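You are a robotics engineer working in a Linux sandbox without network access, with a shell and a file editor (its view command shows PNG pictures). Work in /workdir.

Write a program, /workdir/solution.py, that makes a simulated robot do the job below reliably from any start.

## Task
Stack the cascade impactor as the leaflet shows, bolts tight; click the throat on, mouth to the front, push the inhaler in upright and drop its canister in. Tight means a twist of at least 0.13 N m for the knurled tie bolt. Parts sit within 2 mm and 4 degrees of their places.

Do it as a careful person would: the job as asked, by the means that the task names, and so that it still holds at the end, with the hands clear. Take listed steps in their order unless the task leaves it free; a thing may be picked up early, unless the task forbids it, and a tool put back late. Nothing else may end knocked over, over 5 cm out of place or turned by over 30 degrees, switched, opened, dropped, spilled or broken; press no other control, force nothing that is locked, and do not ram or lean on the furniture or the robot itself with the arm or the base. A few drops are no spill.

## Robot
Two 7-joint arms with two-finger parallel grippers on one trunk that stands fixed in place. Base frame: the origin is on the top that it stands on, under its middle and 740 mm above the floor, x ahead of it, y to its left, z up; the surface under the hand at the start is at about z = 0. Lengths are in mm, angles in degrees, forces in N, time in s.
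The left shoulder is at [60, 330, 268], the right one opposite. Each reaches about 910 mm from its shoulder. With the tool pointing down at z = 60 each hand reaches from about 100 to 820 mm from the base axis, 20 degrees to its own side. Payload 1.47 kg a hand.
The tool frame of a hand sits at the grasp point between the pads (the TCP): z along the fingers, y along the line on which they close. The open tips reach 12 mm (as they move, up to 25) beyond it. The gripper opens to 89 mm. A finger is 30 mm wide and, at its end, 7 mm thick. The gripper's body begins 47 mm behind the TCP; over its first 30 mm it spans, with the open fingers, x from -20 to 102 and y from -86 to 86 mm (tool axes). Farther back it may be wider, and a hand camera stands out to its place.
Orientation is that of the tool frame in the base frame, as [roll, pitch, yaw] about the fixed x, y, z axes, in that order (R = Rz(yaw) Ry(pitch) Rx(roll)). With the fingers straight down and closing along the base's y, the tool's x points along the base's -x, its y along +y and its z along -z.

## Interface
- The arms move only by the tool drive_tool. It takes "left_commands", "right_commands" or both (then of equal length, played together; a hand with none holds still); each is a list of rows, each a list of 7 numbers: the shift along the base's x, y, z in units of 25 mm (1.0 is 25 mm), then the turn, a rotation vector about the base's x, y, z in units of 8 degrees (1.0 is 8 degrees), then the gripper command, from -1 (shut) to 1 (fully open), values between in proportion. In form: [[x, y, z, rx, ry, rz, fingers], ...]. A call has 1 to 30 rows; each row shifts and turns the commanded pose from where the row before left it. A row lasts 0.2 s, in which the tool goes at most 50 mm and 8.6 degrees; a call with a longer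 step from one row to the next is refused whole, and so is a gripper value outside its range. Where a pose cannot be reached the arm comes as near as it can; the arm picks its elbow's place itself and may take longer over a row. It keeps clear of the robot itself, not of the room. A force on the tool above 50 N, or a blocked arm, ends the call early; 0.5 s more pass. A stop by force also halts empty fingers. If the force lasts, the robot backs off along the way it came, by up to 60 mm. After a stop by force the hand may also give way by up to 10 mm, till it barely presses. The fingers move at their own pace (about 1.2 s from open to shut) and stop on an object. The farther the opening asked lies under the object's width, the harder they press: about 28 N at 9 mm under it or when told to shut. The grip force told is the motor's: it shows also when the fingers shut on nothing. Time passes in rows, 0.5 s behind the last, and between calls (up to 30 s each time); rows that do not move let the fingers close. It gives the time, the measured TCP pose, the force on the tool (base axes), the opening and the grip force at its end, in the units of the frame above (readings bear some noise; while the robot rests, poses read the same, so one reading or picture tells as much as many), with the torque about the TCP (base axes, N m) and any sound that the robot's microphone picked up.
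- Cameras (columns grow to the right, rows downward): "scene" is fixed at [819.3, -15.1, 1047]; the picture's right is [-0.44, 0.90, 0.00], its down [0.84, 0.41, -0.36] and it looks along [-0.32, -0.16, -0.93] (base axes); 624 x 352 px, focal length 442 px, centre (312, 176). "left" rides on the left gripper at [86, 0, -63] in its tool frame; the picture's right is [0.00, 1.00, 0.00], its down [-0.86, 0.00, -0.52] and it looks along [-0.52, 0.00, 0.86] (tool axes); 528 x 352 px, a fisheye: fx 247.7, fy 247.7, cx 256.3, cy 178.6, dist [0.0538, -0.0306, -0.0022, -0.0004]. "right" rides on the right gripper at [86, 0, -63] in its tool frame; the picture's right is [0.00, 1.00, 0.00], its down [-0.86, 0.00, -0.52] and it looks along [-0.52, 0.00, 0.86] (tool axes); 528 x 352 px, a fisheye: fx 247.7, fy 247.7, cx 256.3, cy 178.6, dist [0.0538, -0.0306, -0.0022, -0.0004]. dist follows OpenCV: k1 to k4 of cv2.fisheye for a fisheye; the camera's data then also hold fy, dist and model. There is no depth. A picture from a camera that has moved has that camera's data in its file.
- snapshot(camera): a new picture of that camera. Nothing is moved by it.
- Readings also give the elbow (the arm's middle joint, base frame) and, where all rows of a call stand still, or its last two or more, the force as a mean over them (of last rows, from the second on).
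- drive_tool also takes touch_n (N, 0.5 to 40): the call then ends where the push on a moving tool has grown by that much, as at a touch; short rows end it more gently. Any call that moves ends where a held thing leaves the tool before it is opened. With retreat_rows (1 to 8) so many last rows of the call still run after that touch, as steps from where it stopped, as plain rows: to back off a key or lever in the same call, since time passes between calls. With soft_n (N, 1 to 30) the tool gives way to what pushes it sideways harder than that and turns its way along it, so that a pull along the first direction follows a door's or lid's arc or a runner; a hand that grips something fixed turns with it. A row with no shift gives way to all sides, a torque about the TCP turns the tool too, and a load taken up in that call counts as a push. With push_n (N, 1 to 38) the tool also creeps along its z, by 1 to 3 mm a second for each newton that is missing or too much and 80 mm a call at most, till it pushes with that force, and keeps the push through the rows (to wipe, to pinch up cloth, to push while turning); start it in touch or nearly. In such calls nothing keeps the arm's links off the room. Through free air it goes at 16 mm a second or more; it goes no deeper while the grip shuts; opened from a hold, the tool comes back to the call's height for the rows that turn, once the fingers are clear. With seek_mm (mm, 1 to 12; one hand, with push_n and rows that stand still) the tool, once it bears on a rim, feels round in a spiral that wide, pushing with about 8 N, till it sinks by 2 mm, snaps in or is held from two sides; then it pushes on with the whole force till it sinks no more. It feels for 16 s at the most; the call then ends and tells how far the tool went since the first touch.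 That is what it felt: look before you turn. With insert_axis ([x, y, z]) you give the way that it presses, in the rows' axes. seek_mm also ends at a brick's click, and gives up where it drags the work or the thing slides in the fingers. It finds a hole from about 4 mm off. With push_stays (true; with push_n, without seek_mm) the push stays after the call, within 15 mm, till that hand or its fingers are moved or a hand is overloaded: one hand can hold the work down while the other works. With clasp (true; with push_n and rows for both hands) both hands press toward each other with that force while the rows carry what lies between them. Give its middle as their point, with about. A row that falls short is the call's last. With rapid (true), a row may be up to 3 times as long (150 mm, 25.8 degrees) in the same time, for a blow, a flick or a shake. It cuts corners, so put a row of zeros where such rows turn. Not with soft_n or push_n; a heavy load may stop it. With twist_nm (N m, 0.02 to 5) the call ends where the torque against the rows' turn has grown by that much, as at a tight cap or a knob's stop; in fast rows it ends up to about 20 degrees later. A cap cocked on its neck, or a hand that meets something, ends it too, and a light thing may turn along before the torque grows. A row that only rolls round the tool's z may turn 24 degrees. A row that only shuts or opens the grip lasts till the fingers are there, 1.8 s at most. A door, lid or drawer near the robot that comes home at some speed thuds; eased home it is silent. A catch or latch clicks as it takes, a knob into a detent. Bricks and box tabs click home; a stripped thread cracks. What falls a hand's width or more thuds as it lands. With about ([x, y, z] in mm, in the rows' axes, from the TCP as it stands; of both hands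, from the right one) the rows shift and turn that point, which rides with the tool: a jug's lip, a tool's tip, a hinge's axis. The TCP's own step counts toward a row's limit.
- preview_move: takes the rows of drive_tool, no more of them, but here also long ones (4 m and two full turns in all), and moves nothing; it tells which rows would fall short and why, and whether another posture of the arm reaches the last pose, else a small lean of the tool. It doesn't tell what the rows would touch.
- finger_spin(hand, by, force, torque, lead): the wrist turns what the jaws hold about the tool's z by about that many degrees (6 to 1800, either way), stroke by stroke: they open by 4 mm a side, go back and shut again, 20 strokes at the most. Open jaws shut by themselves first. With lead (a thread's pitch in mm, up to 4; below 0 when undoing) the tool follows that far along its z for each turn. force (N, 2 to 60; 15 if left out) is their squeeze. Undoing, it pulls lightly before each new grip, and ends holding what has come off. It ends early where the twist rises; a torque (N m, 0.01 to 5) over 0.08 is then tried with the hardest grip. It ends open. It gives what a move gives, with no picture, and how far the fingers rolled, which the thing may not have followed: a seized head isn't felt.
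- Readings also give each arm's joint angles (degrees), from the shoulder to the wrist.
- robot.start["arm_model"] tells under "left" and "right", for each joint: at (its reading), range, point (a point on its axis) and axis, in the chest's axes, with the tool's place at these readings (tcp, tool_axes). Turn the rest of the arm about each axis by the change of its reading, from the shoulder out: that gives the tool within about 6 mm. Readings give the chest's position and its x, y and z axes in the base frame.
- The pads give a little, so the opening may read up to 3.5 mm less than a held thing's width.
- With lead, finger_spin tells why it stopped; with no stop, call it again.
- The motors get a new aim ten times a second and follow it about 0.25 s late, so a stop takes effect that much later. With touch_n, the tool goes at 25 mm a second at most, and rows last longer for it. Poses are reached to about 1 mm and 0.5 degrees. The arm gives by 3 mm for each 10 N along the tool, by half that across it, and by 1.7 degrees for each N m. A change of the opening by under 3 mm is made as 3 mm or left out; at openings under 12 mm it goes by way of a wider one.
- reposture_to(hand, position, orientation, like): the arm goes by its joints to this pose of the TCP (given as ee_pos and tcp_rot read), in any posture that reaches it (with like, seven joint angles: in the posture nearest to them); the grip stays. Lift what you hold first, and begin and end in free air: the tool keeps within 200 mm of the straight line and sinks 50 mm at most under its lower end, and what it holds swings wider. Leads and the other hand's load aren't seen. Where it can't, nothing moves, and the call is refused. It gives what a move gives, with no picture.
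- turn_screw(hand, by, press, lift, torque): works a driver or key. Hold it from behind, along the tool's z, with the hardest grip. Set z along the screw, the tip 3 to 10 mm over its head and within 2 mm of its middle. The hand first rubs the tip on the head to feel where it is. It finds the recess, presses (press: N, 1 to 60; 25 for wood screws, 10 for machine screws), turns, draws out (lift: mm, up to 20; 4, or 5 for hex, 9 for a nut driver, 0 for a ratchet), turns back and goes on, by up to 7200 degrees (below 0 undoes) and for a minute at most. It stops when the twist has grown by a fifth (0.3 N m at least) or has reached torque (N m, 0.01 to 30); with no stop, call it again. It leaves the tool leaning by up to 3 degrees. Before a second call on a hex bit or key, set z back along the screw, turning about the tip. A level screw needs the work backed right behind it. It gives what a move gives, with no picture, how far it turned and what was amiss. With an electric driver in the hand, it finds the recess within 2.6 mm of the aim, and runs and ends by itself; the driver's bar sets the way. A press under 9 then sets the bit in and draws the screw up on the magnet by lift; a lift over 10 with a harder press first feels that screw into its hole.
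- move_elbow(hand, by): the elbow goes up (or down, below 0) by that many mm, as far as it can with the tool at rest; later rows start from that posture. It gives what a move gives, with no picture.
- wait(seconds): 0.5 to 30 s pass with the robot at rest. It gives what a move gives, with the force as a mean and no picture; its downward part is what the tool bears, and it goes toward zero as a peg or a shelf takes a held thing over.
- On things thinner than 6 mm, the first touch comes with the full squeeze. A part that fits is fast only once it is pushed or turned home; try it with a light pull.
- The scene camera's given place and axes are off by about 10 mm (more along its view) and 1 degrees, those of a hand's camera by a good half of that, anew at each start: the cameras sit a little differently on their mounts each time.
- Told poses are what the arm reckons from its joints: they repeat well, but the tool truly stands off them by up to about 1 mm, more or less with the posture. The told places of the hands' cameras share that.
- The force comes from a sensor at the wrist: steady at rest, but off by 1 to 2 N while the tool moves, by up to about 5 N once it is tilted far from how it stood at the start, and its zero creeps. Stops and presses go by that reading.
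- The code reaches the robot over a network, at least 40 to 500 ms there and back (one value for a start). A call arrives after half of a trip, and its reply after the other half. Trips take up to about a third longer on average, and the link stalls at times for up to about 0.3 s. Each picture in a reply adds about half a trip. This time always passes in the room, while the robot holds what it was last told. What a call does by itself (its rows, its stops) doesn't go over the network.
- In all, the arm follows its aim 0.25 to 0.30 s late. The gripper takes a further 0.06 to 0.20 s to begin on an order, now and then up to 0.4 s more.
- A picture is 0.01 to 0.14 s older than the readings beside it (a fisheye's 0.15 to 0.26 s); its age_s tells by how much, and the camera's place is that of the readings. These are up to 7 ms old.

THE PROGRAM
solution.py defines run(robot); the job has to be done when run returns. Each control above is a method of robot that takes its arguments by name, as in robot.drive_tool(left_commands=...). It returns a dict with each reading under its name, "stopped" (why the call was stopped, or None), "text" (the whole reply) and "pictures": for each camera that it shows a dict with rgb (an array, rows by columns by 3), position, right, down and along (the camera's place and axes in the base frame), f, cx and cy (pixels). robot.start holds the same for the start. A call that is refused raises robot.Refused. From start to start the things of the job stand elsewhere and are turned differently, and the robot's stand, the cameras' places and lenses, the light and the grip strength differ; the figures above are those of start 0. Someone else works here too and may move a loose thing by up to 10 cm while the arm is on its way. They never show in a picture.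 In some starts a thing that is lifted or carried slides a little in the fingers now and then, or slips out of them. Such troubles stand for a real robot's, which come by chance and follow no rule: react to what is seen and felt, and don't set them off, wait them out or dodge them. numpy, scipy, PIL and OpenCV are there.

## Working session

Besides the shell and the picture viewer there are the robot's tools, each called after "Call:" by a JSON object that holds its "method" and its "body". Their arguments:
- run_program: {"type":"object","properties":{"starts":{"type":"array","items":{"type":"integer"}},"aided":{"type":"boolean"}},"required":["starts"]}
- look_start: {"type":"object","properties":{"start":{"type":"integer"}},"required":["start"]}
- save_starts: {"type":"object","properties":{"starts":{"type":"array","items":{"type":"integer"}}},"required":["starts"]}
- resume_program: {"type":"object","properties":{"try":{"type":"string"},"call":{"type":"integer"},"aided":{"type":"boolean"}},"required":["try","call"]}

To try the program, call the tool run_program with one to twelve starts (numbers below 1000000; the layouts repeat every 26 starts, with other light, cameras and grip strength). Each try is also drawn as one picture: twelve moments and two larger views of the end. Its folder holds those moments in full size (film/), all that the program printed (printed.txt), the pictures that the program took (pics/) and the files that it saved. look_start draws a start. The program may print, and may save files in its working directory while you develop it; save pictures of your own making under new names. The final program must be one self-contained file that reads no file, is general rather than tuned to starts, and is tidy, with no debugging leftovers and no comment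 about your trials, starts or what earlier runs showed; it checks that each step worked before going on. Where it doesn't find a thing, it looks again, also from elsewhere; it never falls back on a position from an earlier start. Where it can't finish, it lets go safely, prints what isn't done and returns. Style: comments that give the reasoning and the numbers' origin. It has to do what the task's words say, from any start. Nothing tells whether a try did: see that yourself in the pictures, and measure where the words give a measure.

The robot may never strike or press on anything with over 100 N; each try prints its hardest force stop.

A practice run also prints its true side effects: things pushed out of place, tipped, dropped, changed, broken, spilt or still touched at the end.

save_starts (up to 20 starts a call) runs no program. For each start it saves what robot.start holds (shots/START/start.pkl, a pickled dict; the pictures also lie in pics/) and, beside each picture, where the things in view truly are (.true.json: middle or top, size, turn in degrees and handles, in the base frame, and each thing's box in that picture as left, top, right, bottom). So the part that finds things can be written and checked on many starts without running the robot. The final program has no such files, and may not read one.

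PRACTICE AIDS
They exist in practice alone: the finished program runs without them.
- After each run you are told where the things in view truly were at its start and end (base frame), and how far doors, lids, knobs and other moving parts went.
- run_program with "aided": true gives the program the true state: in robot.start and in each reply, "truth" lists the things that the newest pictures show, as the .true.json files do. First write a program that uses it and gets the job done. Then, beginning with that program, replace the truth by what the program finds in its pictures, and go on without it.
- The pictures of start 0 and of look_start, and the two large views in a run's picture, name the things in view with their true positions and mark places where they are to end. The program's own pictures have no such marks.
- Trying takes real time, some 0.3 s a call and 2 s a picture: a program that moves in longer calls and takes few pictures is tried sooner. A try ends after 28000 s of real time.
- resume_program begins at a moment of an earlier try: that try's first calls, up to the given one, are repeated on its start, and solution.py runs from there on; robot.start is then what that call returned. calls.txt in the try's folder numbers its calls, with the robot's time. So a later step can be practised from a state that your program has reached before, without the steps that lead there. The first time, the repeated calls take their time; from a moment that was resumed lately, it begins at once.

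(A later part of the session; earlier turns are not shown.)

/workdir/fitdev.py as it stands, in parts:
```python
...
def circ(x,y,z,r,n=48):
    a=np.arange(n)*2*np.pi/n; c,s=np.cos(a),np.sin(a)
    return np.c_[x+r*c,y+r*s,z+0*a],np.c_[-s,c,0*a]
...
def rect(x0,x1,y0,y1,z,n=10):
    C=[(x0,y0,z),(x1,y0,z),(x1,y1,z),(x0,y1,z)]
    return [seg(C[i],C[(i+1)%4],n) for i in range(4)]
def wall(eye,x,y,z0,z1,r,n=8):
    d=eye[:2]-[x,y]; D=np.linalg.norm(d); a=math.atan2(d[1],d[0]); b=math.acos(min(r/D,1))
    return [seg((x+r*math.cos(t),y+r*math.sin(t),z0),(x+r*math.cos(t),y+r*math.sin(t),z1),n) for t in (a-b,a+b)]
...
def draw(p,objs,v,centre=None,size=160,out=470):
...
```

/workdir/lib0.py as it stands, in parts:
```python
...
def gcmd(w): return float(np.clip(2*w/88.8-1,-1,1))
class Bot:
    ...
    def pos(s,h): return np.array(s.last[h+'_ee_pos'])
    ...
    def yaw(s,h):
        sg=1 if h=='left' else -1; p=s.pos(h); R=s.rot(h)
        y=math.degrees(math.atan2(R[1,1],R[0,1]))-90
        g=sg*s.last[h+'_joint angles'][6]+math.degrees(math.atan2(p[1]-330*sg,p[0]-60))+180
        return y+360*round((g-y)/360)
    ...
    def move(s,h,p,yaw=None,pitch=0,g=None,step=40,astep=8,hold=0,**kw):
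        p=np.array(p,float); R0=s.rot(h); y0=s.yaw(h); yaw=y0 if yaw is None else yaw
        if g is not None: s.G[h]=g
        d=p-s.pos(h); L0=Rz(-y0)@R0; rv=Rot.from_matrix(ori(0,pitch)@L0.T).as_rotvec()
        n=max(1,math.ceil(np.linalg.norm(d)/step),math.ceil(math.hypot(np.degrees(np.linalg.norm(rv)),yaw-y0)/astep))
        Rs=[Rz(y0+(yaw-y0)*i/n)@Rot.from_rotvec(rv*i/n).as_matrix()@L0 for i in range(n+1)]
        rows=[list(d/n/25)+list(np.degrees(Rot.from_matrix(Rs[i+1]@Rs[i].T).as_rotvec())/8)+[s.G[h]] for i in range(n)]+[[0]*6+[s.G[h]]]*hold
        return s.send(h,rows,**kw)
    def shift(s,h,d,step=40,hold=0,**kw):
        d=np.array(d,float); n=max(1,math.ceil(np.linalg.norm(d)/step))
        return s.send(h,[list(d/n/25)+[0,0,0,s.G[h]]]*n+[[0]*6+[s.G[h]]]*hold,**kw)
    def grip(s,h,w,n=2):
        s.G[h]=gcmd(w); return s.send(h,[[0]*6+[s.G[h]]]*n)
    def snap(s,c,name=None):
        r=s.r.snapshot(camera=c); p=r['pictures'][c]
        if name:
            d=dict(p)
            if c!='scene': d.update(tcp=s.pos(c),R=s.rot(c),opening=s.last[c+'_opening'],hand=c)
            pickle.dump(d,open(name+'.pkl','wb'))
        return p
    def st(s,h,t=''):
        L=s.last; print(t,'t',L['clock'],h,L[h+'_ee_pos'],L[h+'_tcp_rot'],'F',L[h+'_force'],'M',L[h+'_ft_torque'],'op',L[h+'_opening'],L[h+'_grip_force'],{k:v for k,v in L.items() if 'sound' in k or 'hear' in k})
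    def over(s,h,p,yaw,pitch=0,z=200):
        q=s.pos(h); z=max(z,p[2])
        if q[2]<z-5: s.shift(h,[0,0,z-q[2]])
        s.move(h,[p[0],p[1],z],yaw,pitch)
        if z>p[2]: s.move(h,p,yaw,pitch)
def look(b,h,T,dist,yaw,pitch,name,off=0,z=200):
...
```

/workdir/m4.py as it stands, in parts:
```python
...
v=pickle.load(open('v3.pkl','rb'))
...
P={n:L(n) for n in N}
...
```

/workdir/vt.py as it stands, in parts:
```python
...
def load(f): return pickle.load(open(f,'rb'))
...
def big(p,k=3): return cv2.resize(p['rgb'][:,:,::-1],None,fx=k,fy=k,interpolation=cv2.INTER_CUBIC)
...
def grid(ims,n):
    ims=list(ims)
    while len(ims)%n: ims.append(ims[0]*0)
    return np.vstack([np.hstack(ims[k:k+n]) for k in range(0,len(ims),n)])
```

View /workdir/v/a.png

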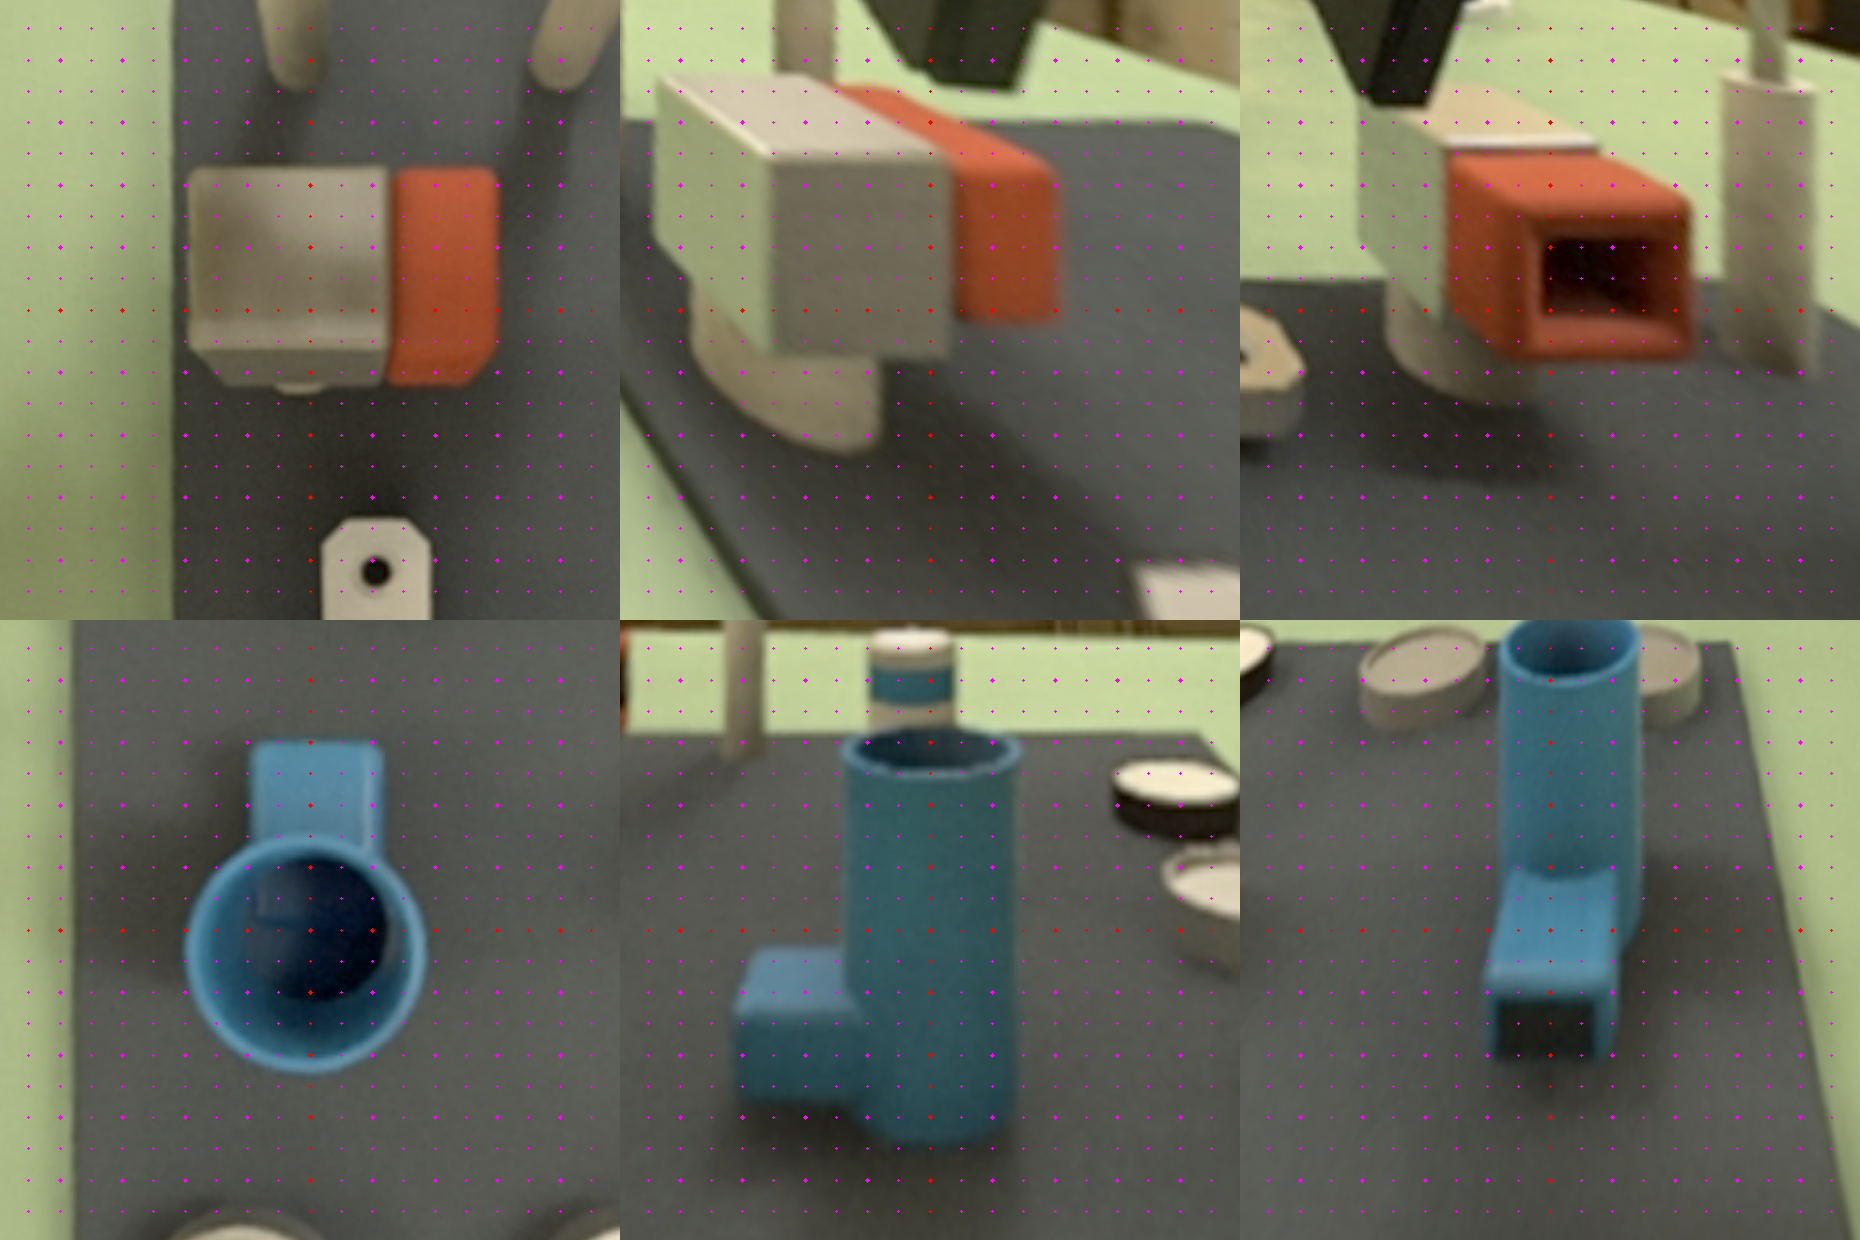

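```bash
cd /workdir; cat > m5.py <<'EOF'
from m4 import *
def boxe(x0,x1,y0,y1,z0,z1,n=6):
    E=rect(x0,x1,y0,y1,z0,n)+rect(x0,x1,y0,y1,z1,n)
    return E+[seg((x,y,z0),(x,y,z1),n) for x in (x0,x1) for y in (y0,y1)]
def xrect(x,w,z0,z1,n=6):
    C=[(x,-w,z0),(x,w,z0),(x,w,z1),(x,-w,z1)]
    return [seg(C[i],C[(i+1)%4],n) for i in range(4)]
v.update(tx=436.5,ty=173,ta=4.6,t_a=15,t_b=15,t_w=14,t_z0=24,t_z1=60,t_xm=32,t_rw=14,t_r0=31,t_r1=57,t_sr=10.5,t_mw=10,t_m0=37,t_m1=51)
def throat(v,eye):
    E=boxe(-v['t_b'],v['t_a'],-v['t_w'],v['t_w'],v['t_z0'],v['t_z1'])+boxe(v['t_a'],v['t_xm'],-v['t_rw'],v['t_rw'],v['t_r0'],v['t_r1'])+[circ(0,0,8,v['t_sr'],24)]+wall(eye,0,0,8,v['t_z0'],v['t_sr'])
    return E,[box(-v['t_b'],v['t_a'],-v['t_w'],v['t_w'],v['t_z0'],v['t_z1']),box(v['t_a'],v['t_xm'],-v['t_rw'],v['t_rw'],v['t_r0'],v['t_r1']),cyl(0,0,7,30,v['t_sr'])]
TH=(throat,('tx','ty',0,'ta'))
v.update(ix=565,iy=62,ia=4.6,i_r=14.5,i_z=64,i_ri=12.5,i_x=30.5,i_w=10,i_0=14,i_1=28)
def inh(v,eye):
    E=[circ(0,0,v['i_z'],v['i_r'],32),circ(0,0,v['i_z'],v['i_ri'],32),circ(0,0,8,v['i_r'],24)]+wall(eye,0,0,8,v['i_z'],v['i_r'])+xrect(-v['i_x'],v['i_w'],v['i_0'],v['i_1'])
    E+=[seg((-v['i_x'],y,z),(-11,y,z),6) for y in (-v['i_w'],v['i_w']) for z in (v['i_0'],v['i_1'])]
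    return E,[cyl(0,0,7,v['i_z'],v['i_r']),box(-v['i_x'],0,-v['i_w'],v['i_w'],v['i_0'],v['i_1'])]
IN=(inh,('ix','iy',0,'ia'))
v.update(cx_=458.7,cy_=77.2,ca=4.6,c_r=27,c_z=21,c_nr=15,c_nz=44,c_n0=30,c_ir=11,c_ez=21,c_e0=14,c_ew=12,c_el=54,c_hr=5,c_hp=43)
def cone(v,eye):
    E=[circ(0,0,v['c_z'],v['c_r']),circ(0,0,8,v['c_r']),circ(0,0,v['c_nz'],v['c_nr'],32),circ(0,0,v['c_nz'],v['c_ir'],32),circ(0,0,v['c_n0'],v['c_nr'],32)]+wall(eye,0,0,v['c_n0'],v['c_nz'],v['c_nr'])
    for s in (-1,1):
        E+=[circ(0,s*v['c_hp'],v['c_ez'],v['c_hr'],16)]
        for z in (v['c_ez'],v['c_e0']):
            E+=[seg((x,s*26,z),(x,s*50,z),8) for x in (-v['c_ew'],v['c_ew'])]+[seg((-7,s*v['c_el'],z),(7,s*v['c_el'],z),5)]
    return E,[cyl(0,0,7,v['c_z'],v['c_r']),cyl(0,0,v['c_z']-.1,v['c_n0'],v['c_r'],r1=v['c_nr']),cyl(0,0,7,v['c_nz'],v['c_nr']),box(-v['c_ew'],v['c_ew'],-v['c_el'],v['c_el'],v['c_e0'],v['c_ez'])]
CO=(cone,('cx_','cy_',0,'ca'))
v.update(kx=553,ky=158.5,k_r=11.5,k_z=63,k_b0=42,k_b1=53,k_nr=10,k_z0=20)
def can(v,eye):
    return [circ(0,0,v[z],v['k_r'],32) for z in ('k_z','k_b0','k_b1')]+wall(eye,0,0,22,v['k_z'],v['k_r'])+[circ(0,0,8,v['k_nr'],24)],[cyl(0,0,18,v['k_z'],v['k_r']),cyl(0,0,7,20,v['k_nr'])]
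CA=(can,('kx','ky',0,0))
v.update(b1x=429.4,b1y=235.3,b2x=489.5,b2y=240.4,b_r=10,b_z=125,b_z0=111,b_sr=3,b_vr=6,b_vz=63)
def bolt(v,eye):
    return [circ(0,0,v[z],v['b_r'],24) for z in ('b_z','b_z0')]+wall(eye,0,0,v['b_z0'],v['b_z'],v['b_r'],5)+wall(eye,0,0,v['b_vz'],100,v['b_sr'])+wall(eye,0,0,8,v['b_vz'],v['b_vr'])+[circ(0,0,v['b_vz'],v['b_vr'],16)],[cyl(0,0,v['b_z0'],v['b_z'],v['b_r']),cyl(0,0,7,v['b_vz'],v['b_vr']),cyl(0,0,7,v['b_z'],v['b_sr'])]
B1=(bolt,('b1x','b1y',0,0));B2=(bolt,('b2x','b2y',0,0))
def go(objs,names,free,rads=(6,5,4,3,2,2,1.5)):
    fit([(P[n],o) for n in names.split() for o in objs],v,[k for k in v if any(k.startswith(f) for f in free)],rads)
    return [draw(P[n],objs,v,out=380) for n in names.split()[:5]]
if __name__=='__main__':
    ims=go([TH],'thr0 thr1 cone2 ocone1 ocan0 thr2 cone0 oinh1 bolt0 bolt1',('tx','ty','ta','t_'))
    ims+=go([IN],'inh0 inh1 inh2 oinh0 cone1 oinh1',('ix','iy','ia','i_'))
    ims+=go([CO],'cone0 cone1 cone2 ocone0 thr1 ocone1',('cx_','cy_','ca','c_'))
    ims+=go([CA],'can0 ocan0 cone2 thr2 inh0 thr1',('kx','ky','k_'))
    ims+=go([B1,B2],'bolt0 bolt1 bolt2 thr2 ocone1',('b1','b2','b_'))
    cv2.imwrite('v/a.png',grid(ims,5)); pickle.dump(v,open('v5.pkl','wb'))
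EOF
python3 m5.py
```

```text
n 925 med 0.37 {'tx': 434.14, 'ty': 172.69, 'ta': 4.59, 't_a': 17.68, 't_b': 14.23, 't_w': 14.93, 't_z0': 24.93, 't_z1': 59.22, 't_xm': 35.43, 't_rw': 15.2, 't_r0': 31.17, 't_r1': 56.99, 't_sr': 13.93, 't_mw': 10.0, 't_m0': 37.0, 't_m1': 51.0}
n 658 med 0.48 {'ix': 565.23, 'iy': 62.86, 'ia': 5.38, 'i_r': 14.34, 'i_z': 64.18, 'i_ri': 12.65, 'i_x': 30.37, 'i_w': 10.1, 'i_0': 14.01, 'i_1': 27.2}
n 1291 med 0.39 {'cx_': 459.22, 'cy_': 77.03, 'ca': 4.65, 'c_r': 27.23, 'c_z': 22.1, 'c_nr': 15.02, 'c_nz': 44.42, 'c_n0': 30.49, 'c_ir': 11.17, 'c_ez': 22.14, 'c_e0': 14.1, 'c_ew': 11.48, 'c_el': 54.66, 'c_hr': 2.7, 'c_hp': 42.55}
n 488 med 0.39 {'kx': 552.96, 'ky': 158.73, 'k_r': 11.66, 'k_z': 62.3, 'k_b0': 41.42, 'k_b1': 49.47, 'k_nr': 9.43, 'k_z0': 20.0}
n 717 med 0.38 {'b1x': 429.21, 'b1y': 235.63, 'b2x': 489.35, 'b2y': 240.32, 'b_r': 10.48, 'b_z': 128.38, 'b_z0': 109.2, 'b_sr': 2.65, 'b_vr': 7.28, 'b_vz': 65.05}
```

View /workdir/v/a.png

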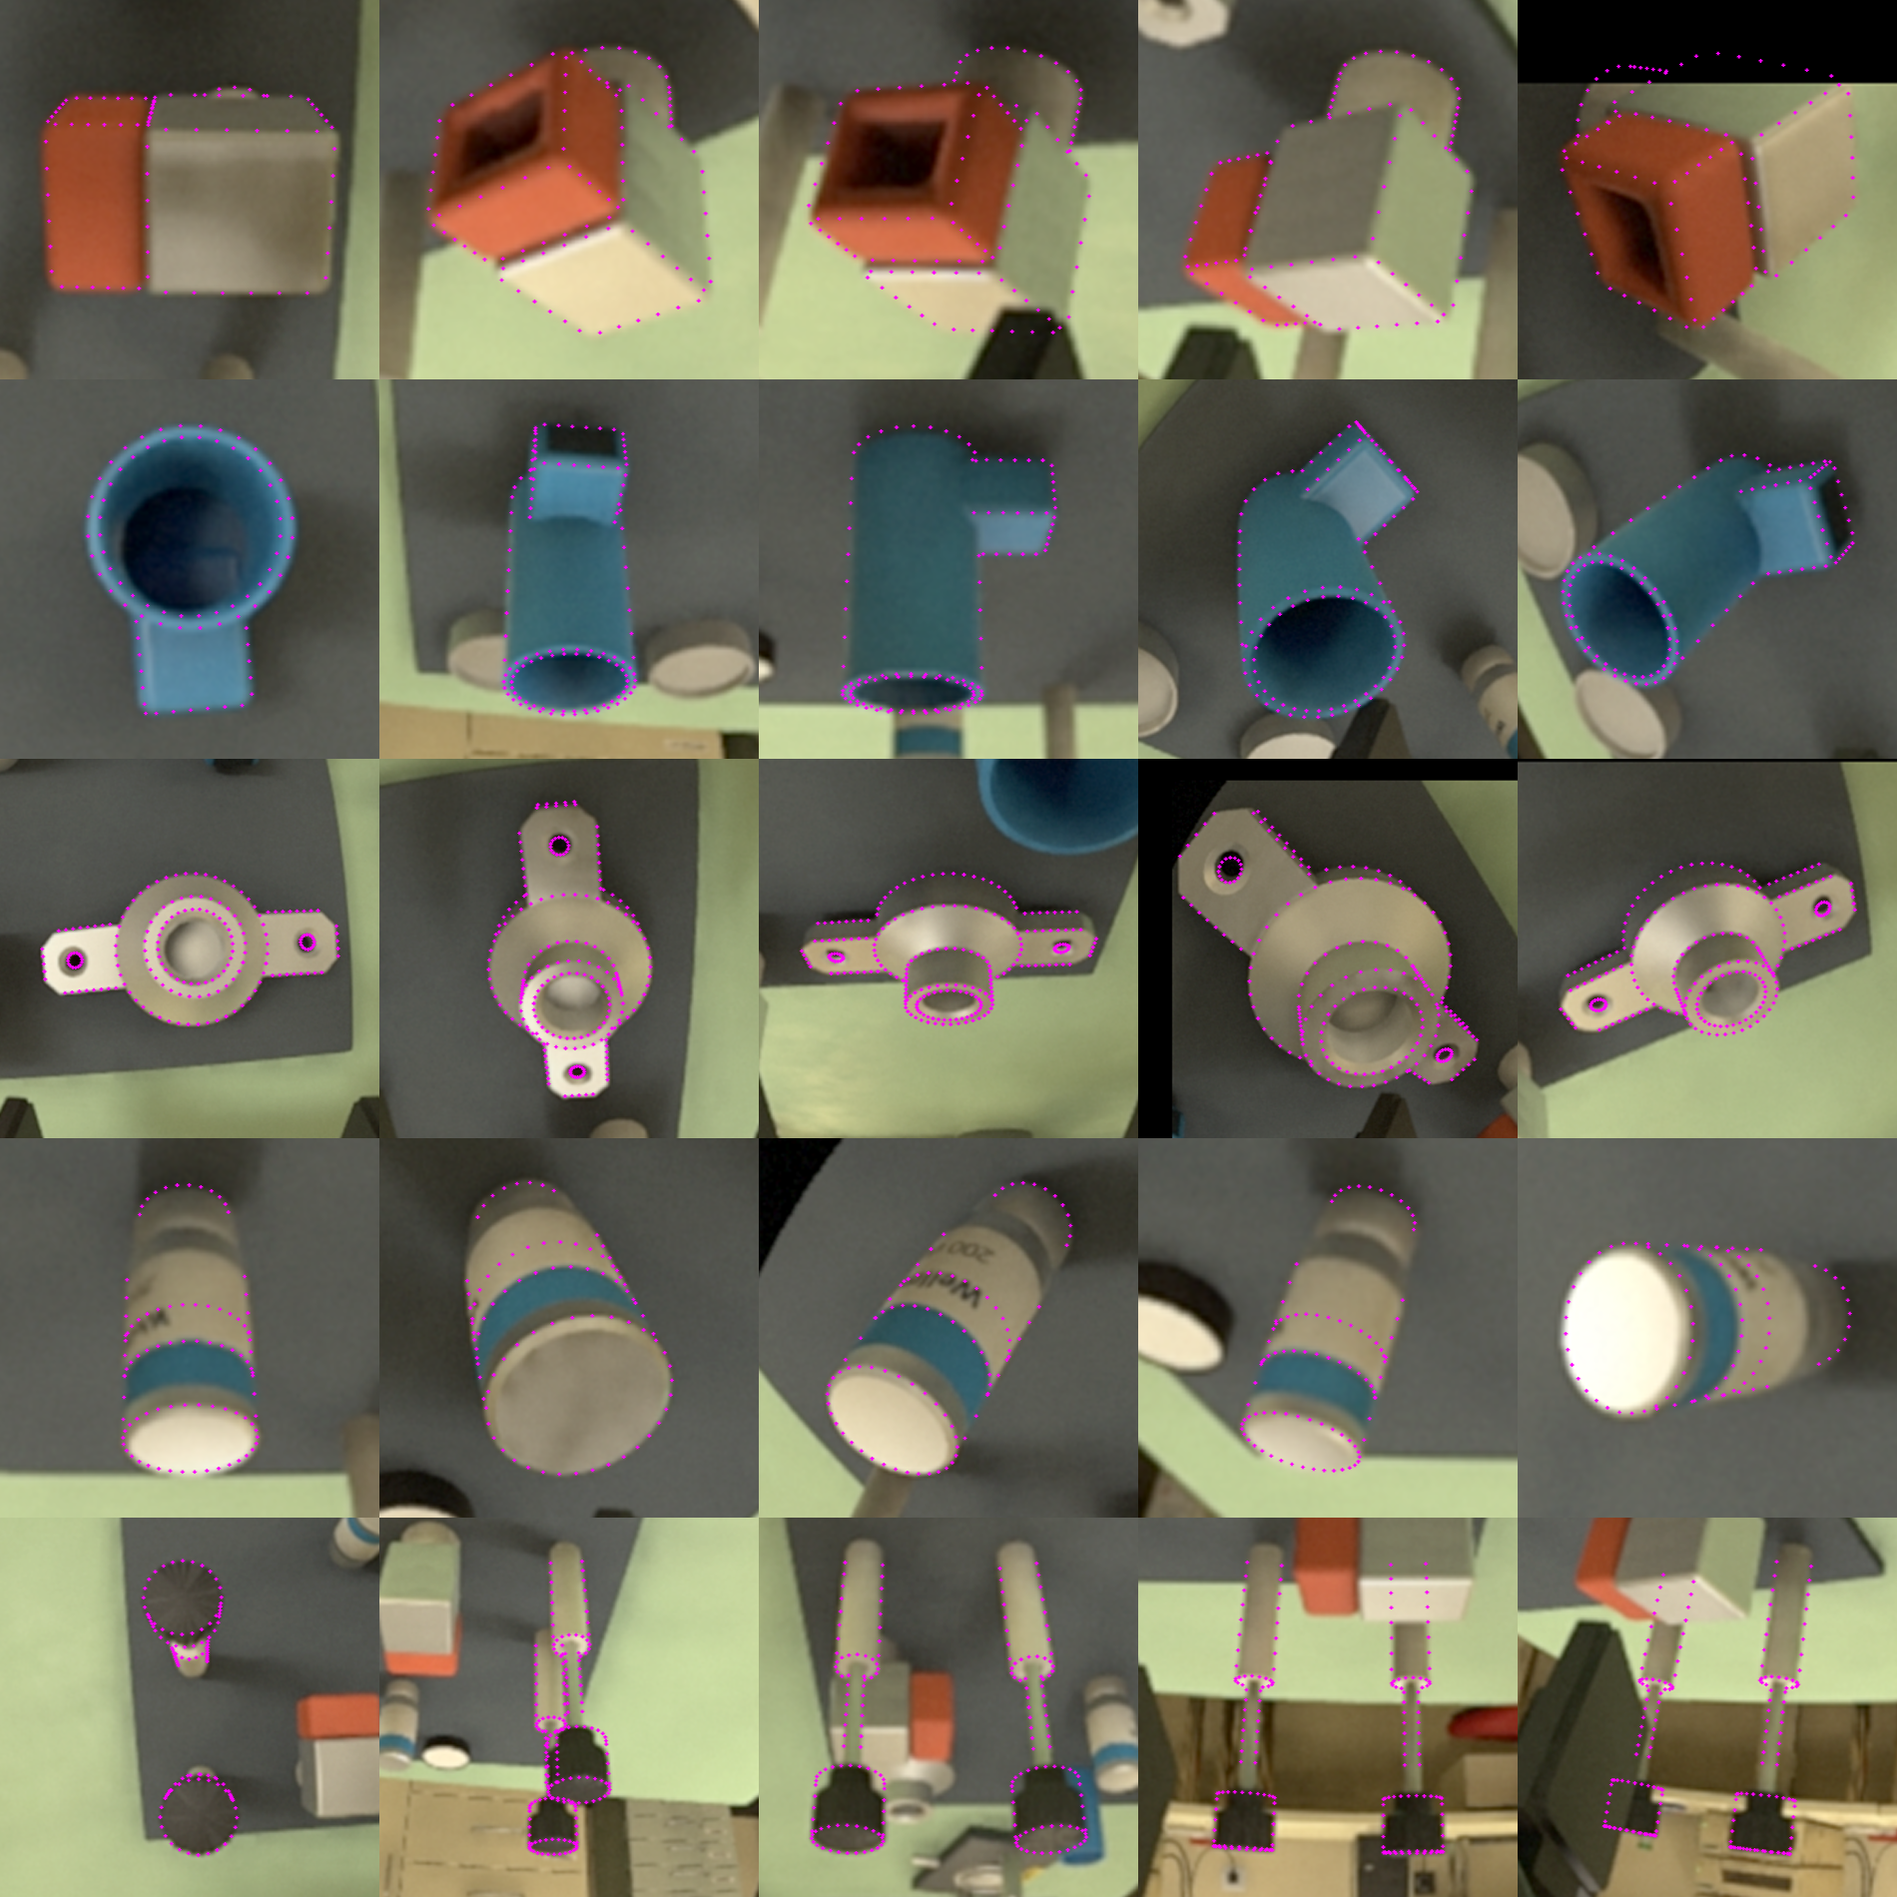

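```bash
cd /workdir; cat >> lib0.py <<'EOF'
def tip(w): return float(np.interp(w,[0,10,20,28,36,54,70,89],[24.4,25,25.2,25.1,24.4,22.1,18.7,12.3]))
def fine(b,h,p,yaw,pitch=0):
    b.move(h,p,yaw,pitch)
    for _ in range(2):
        e=np.array(p)-b.pos(h)
        if np.abs(e).max()<.45: break
        b.shift(h,e)
def pick(b,h,xy,yaw,w,ztip,zsafe,name=None,pitch=0,extra=14):
    z=ztip+tip(w)
    b.G[h]=gcmd(w+extra)
    b.over(h,[*xy,z+70],yaw,pitch,z=zsafe)
    if name: b.snap(h,name+'_pre')
    fine(b,h,[*xy,z+25],yaw,pitch)
    b.shift(h,[0,0,z-b.pos(h)[2]],step=5,touch_n=6)
    b.grip(h,0); b.st(h,'grip '+str(name)); g=b.pos(h)
    b.shift(h,[0,0,70],step=15); b.st(h,'  lifted')
    if name: b.snap(h,name+'_held')
    return g
def place(b,h,xy,yaw,w,z,zsafe,name=None,pitch=0):
    b.over(h,[*xy,z+30],yaw,pitch,z=zsafe)
    if name: b.snap(h,name+'_over')
    fine(b,h,[*xy,z+10],yaw,pitch)
    b.shift(h,[0,0,-18],step=1.5,touch_n=4); b.st(h,'place '+str(name)); t=b.pos(h)
    b.grip(h,w+10); b.shift(h,[0,0,50],step=20)
    if name: b.snap(h,name+'_done')
    return t
EOF
cat > main.py <<'EOF'
def run(robot):
    b=Bot(robot)
    B=(539.93,-100.35); a=-15
    b.move('right',[480,-300,300],b.yaw('right'))
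    seq=[('filter',(623.5,190.6)),('purple',(448,-440.8)),('cup',(606.5,-255.6)),('blue',(535,-433.4)),('cup',(614.2,-340.2)),('green',(440.4,-355.4)),('cup',(621.4,-425.4)),('yellow',(519.9,-262.3)),('cup',(634.5,55.2)),('orange',(433,-270)),('cup',(629,122.5)),('red',(527.3,-348.2)),('cone',(459.2,77))]
    lev=20; prev=None
    for i,(n,xy) in enumerate(seq):
        h='left' if xy[1]>-100 else 'right'; yaw=a+(90 if h=='left' else 270)
        if prev and prev!=h: b.over(prev,[450,200 if prev=='left' else -380,260],b.yaw(prev),z=260)
        prev=h
        w=36 if n in('cup','filter') else 54
        zs=max(lev+70,200 if h=='left' else 110)
        g=pick(b,h,xy,4.65+90 if n=='cone' else yaw,w,14 if w==36 else 12,zs,'%02d%s'%(i,n))
        t=place(b,h,B,yaw,w,g[2]-8+lev,zs,'%02d%s'%(i,n))
        print('   bottom of',n,'at',round(t[2]-g[2]+8,1))
        if w==54: lev+=18
    b.grip('left',89)
    look(b,'left',[*B,140],170,75,30,'stack0',z=260)
    look(b,'left',[*B,100],230,165,60,'stack1',z=260)
EOF
cat lib0.py main.py > solution.py
```

```text
(no output)
```

Call:
{"method": "run_program", "body": {"starts": [0]}}

```text
start 0: the program ran to its end; ended at 400 s after 282 calls; force stops 0; side effects: none; picture: runs/007_start0/film.png
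truly, at the start (base frame, mm): impactor base middle [529.0, -98.0, 26.0], turned 75.0 degrees; black filter cassette middle [624.0, 190.0, 14.0], turned 95.0 degrees; purple impactor stage middle [448.0, -441.0, 19.0], turned 95.0 degrees; collection cup middle [629.0, 122.0, 14.0], turned 95.0 degrees; blue impactor stage middle [535.0, -433.0, 19.0], turned 95.0 degrees; collection cup middle [635.0, 55.0, 14.0], turned 95.0 degrees; green impactor stage middle [440.0, -355.0, 19.0], turned 95.0 degrees; collection cup middle [606.0, -256.0, 14.0], turned 95.0 degrees; yellow impactor stage middle [520.0, -262.0, 19.0], turned 95.0 degrees; collection cup middle [614.0, -340.0, 14.0], turned 95.0 degrees; orange impactor stage middle [433.0, -270.0, 19.0], turned 95.0 degrees; collection cup middle [621.0, -425.0, 14.0], turned 95.0 degrees; red impactor stage middle [527.0, -348.0, 19.0], turned 95.0 degrees; inlet cone middle [459.0, 77.0, 26.0], turned 95.0 degrees; test inhaler middle [557.0, 61.0, 36.0], turned 95.0 degrees; test canister middle [553.0, 158.0, 36.0], turned 95.0 degrees
truly, at the end (base frame, mm): impactor base middle [529.0, -98.0, 26.0], turned 75.0 degrees; purple impactor stage middle [540.0, -101.0, 31.0], turned 95.0 degrees; blue impactor stage middle [540.0, -101.0, 49.0], turned 95.0 degrees; green impactor stage middle [539.0, -101.0, 67.0], turned 94.0 degrees; collection cup middle [561.0, -295.0, 14.0], turned 97.0 degrees; yellow impactor stage middle [540.0, -101.0, 85.0], turned 93.0 degrees; orange impactor stage middle [540.0, -100.0, 103.0], turned 95.0 degrees; red impactor stage middle [540.0, -100.0, 121.0], turned 95.0 degrees; inlet cone middle [540.0, -101.0, 146.0], turned 75.0 degrees; test inhaler middle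 [557.0, 61.0, 36.0], turned 95.0 degrees; test canister middle [553.0, 158.0, 36.0], turned 95.0 degrees; knurled tie bolt middle [430.0, 235.0, 68.0], turned 95.0 degrees; knurled tie bolt middle [490.0, 240.0, 68.0], turned 95.0 degrees; throat middle [445.0, 173.0, 36.0], turned 95.0 degrees; stage board middle [524.0, -348.0, 4.0], turned 95.0 degrees; impactor leaflet middle [230.0, -381.0, 133.0], turned 92.0 degrees
 36.1 28.2 {}
   bottom of cup at 92.0
grip 09orange t 276.2 right [433.1, -270.1, 34.1] [179.7, -0.2, 75.1] F [-0.7, -0.1, 0.2] M [0.0, -0.08, 0.01] op 53.5 27.5 {}
  lifted t 278.1 right [433.1, -270.2, 104.6] [179.8, -0.2, 75.1] F [-0.4, 0.0, -0.7] M [0.0, -0.06, 0.01] op 53.5 27.7 {}
STOP stopped in row 9 (right hand): the force on the tool changed by as much as was asked; the commanded pose now lies on the row's line, as far along as the tool got
place 09orange t 289.5 right [540.3, -100.1, 118.4] [-179.8, -0.1, 75.2] F [-1.0, -0.4, 0.5] M [0.05, -0.1, 0.01] op 53.5 27.2 {}
   bottom of orange at 92.3
grip 10cup t 309.4 left [628.4, 122.1, 38.9] [-179.8, 0.3, -104.8] F [-0.2, 0.5, 0.1] M [-0.02, -0.03, 0.0] op 36.1 26.8 {}
  lifted t 311.2 left [628.0, 122.7, 108.3] [-179.8, 0.2, -104.8] F [-0.3, 0.1, -0.3] M [-0.01, -0.05, 0.0] op 36.1 27.4 {}
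STOP stopped in row 10 (left hand): the force on the tool changed by as much as was asked; the commanded pose now lies on the row's line, as far along as the tool got
place 10cup t 324.4 left [540.3, -100.3, 140.9] [-179.9, -0.1, -104.8] F [-0.3, 0.2, 0.7] M [-0.02, -0.05, 0.01] op 36.1 26.9 {}
   bottom of cup at 110.0
grip 11red t 344.4 right [527.2, -348.2, 34.0] [180.0, -0.1, 75.1] F [-0.4, 0.0, 0.3] M [0.0, -0.05, 0.01] op 53.5 27.7 {}
  lifted t 346.2 right [526.9, -347.9, 104.1] [179.9, -0.1, 75.1] F [-0.4, 0.0, -0.9] M [-0.01, -0.06, 0.02] op 53.5 27.4 {}
STOP stopped in row 9 (right hand): the force on the tool changed by as much as was asked; the commanded pose now lies on the row's line, as far along as the tool got
place 11red t 355.1 right [539.9, -100.5, 136.4] [179.9, -0.1, 75.1] F [-0.4, 0.1, 0.1] M [0.0, -0.07, 0.02] op 53.5 27.6 {}
   bottom of red at 110.4
grip 12cone t 372.9 left [459.6, 77.2, 34.4] [179.9, 0.0, -85.3] F [-0.5, 0.1, 0.2] M [-0.02, -0.09, 0.02] op 54.0 27.2 {}
  lifted t 374.8 left [459.2, 77.0, 104.0] [179.9, 0.0, -85.3] F [-0.3, 0.3, -0.9] M [-0.05, -0.04, 0.0] op 54.0 27.0 {}
STOP stopped in row 10 (left hand): the force on the tool changed by as much as was asked; the commanded pose now lies on the row's line, as far along as the tool got
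place 12cone t 384.0 left [540.1, -100.2, 154.2] [179.9, -0.1, -105.0] F [-0.5, 0.1, 0.4] M [0.0, -0.07, 0.01] op 54.0 27.2 {}
   bottom of cone at 127.8
stack0 [ 540. -101.  222.] [ 0.39 -0.11 -0.09] [34.2, 36.9, 11.5, 67.0, -5.9, 76.3, -60.3]
stack1 [ 630. -125.  201.] [-71.34  19.25  57.36] [41.2, 57.4, 5.1, 24.1, -7.6, 102.3, -42.3]
```

```bash
cd /workdir; grep -v "^STOP stopped in row .* the force on the tool changed" runs/007_start0/printed.txt | head -42 | cut -c1-170;  python3 -c "
from vt import *
d='runs/007_start0/'
N='00filter_pre 00filter_held 00filter_over 01purple_pre 01purple_held 01purple_over 02cup_pre 02cup_held 02cup_done 04cup_pre 04cup_held 06cup_pre'.split()
cv2.imwrite('v/a.png',grid([big(load(d+n+'.pkl'),1.1) for n in N],3))
"
```

```text
grip 00filter t 13.6 left [623.4, 190.3, 38.4] [-179.9, 0.1, -105.1] F [0.1, 0.1, 0.3] M [-0.01, 0.02, 0.0] op 36.1 28.0 {}
  lifted t 15.5 left [623.1, 190.5, 108.8] [-180.0, 0.1, -105.1] F [-0.2, 0.0, -0.3] M [0.0, -0.02, -0.01] op 36.1 27.7 {}
place 00filter t 27.7 left [540.7, -100.4, 50.5] [-179.9, -0.2, -104.7] F [0.0, -0.2, 0.7] M [0.02, -0.02, 0.0] op 36.1 27.6 {}
   bottom of filter at 20.1
grip 01purple t 45.5 right [447.7, -441.1, 34.6] [-179.9, 0.0, 75.0] F [0.3, -0.1, 0.3] M [0.02, 0.07, 0.01] op 53.5 27.2 {}
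  lifted t 47.3 right [447.4, -440.6, 105.2] [-179.8, 0.0, 75.1] F [0.0, 0.2, -0.7] M [-0.02, 0.01, 0.0] op 53.5 27.1 {}
place 01purple t 58.0 right [540.1, -100.0, 46.8] [-179.9, 0.0, 75.1] F [0.3, -0.1, 0.6] M [-0.07, 0.03, 0.0] op 53.5 27.2 {}
   bottom of purple at 20.2
grip 02cup t 73.8 right [606.2, -255.8, 38.3] [179.7, 0.2, 74.9] F [0.0, 0.3, 0.1] M [-0.04, 0.01, -0.01] op 0.0 18.9 {}
  lifted t 75.7 right [605.6, -255.9, 107.9] [179.7, 0.1, 74.9] F [-0.1, 0.0, -0.2] M [0.0, -0.02, 0.01] op 0.0 18.6 {}
place 02cup t 85.9 right [539.5, -99.4, 62.4] [-179.8, -0.1, 75.0] F [-0.4, -0.2, 0.8] M [-0.01, -0.03, 0.0] op 0.0 18.3 {}
   bottom of cup at 32.1
grip 03blue t 99.6 right [535.1, -433.9, 35.0] [-179.9, -0.2, 75.2] F [-0.4, 0.7, 0.5] M [-0.06, -0.03, 0.01] op 53.5 27.6 {}
  lifted t 101.4 right [534.9, -433.9, 103.9] [-179.8, -0.2, 75.1] F [0.0, -0.1, -0.6] M [0.01, 0.0, 0.0] op 53.5 27.2 {}
place 03blue t 112.9 right [540.5, -100.7, 65.0] [-180.0, 0.1, 75.0] F [-0.3, -0.2, 0.4] M [0.02, -0.03, 0.01] op 53.5 27.3 {}
   bottom of blue at 38.0
grip 04cup t 129.6 right [614.3, -340.1, 38.4] [179.9, 0.0, 75.0] F [-0.3, 0.0, 0.0] M [0.01, -0.02, 0.0] op 36.1 26.7 {}
  lifted t 131.4 right [614.2, -339.9, 108.4] [179.9, 0.0, 75.1] F [-0.2, 0.1, -0.1] M [0.0, -0.03, 0.0] op 36.1 26.5 {}
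place 04cup t 142.3 right [540.3, -100.5, 86.3] [179.9, 0.0, 75.0] F [-0.2, -0.1, 0.4] M [0.0, -0.07, 0.01] op 36.1 26.8 {}
   bottom of cup at 55.9
grip 05green t 155.5 right [439.9, -355.8, 33.8] [-180.0, 0.1, 75.0] F [-0.3, -0.2, 0.9] M [0.02, -0.04, 0.01] op 53.5 27.1 {}
  lifted t 157.4 right [440.0, -356.0, 104.1] [-180.0, 0.1, 75.0] F [-0.3, 0.3, -0.1] M [-0.02, -0.04, 0.0] op 53.5 27.3 {}
place 05green t 168.7 right [540.3, -99.8, 82.1] [-180.0, 0.3, 74.9] F [-0.2, 0.2, 0.6] M [-0.03, -0.09, 0.01] op 53.5 27.3 {}
   bottom of green at 56.3
grip 06cup t 184.7 right [621.0, -425.2, 38.5] [-179.6, -0.1, 75.0] F [-0.4, 0.1, 1.2] M [-0.01, -0.03, 0.0] op 36.1 27.5 {}
  lifted t 186.6 right [620.7, -425.9, 108.3] [-179.7, -0.1, 75.0] F [-0.1, 0.2, -0.1] M [-0.03, -0.02, -0.01] op 36.1 28.2 {}
place 06cup t 198.2 right [540.1, -100.7, 104.8] [-179.9, 0.2, 74.8] F [-0.1, 0.0, 0.6] M [-0.01, -0.01, 0.01] op 36.1 28.4 {}
   bottom of cup at 74.3
grip 07yellow t 213.2 right [523.1, -261.0, 42.0] [179.1, -0.1, 75.2] F [1.1, 0.6, 6.9] M [-0.18, -0.27, 0.04] op 53.5 27.7 {}
  lifted t 215.0 right [519.7, -261.7, 107.6] [179.8, 0.0, 75.2] F [-0.3, 0.1, -0.8] M [-0.02, -0.04, 0.01] op 53.5 27.2 {}
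place 07yellow t 224.7 right [539.7, -100.2, 108.7] [-179.6, 0.1, 74.9] F [-1.0, 0.0, 0.8] M [0.0, -0.11, 0.01] op 53.5 27.7 {}
   bottom of yellow at 74.7
grip 08cup t 245.3 left [634.3, 55.4, 38.4] [-179.9, -0.2, -104.9] F [0.1, 0.2, 0.4] M [-0.01, 0.01, 0.0] op 36.1 27.7 {}
  lifted t 247.1 left [634.7, 55.3, 108.0] [-179.9, -0.2, -104.9] F [-0.2, 0.1, -0.7] M [-0.01, -0.02, 0.0] op 36.1 27.6 {}
place 08cup t 259.4 left [540.0, -100.5, 122.4] [-179.9, -0.1, -105.3] F [-0.4, 0.2, 0.9] M [-0.03, -0.03, 0.0] op 36.1 28.2 {}
   bottom of cup at 92.0
grip 09orange t 276.2 right [433.1, -270.1, 34.1] [179.7, -0.2, 75.1] F [-0.7, -0.1, 0.2] M [0.0, -0.08, 0.01] op 53.5 27.5 {}
  lifted t 278.1 right [433.1, -270.2, 104.6] [179.8, -0.2, 75.1] F [-0.4, 0.0, -0.7] M [0.0, -0.06, 0.01] op 53.5 27.7 {}
place 09orange t 289.5 right [540.3, -100.1, 118.4] [-179.8, -0.1, 75.2] F [-1.0, -0.4, 0.5] M [0.05, -0.1, 0.01] op 53.5 27.2 {}
   bottom of orange at 92.3
grip 10cup t 309.4 left [628.4, 122.1, 38.9] [-179.8, 0.3, -104.8] F [-0.2, 0.5, 0.1] M [-0.02, -0.03, 0.0] op 36.1 26.8 {}
  lifted t 311.2 left [628.0, 122.7, 108.3] [-179.8, 0.2, -104.8] F [-0.3, 0.1, -0.3] M [-0.01, -0.05, 0.0] op 36.1 27.4 {}
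```

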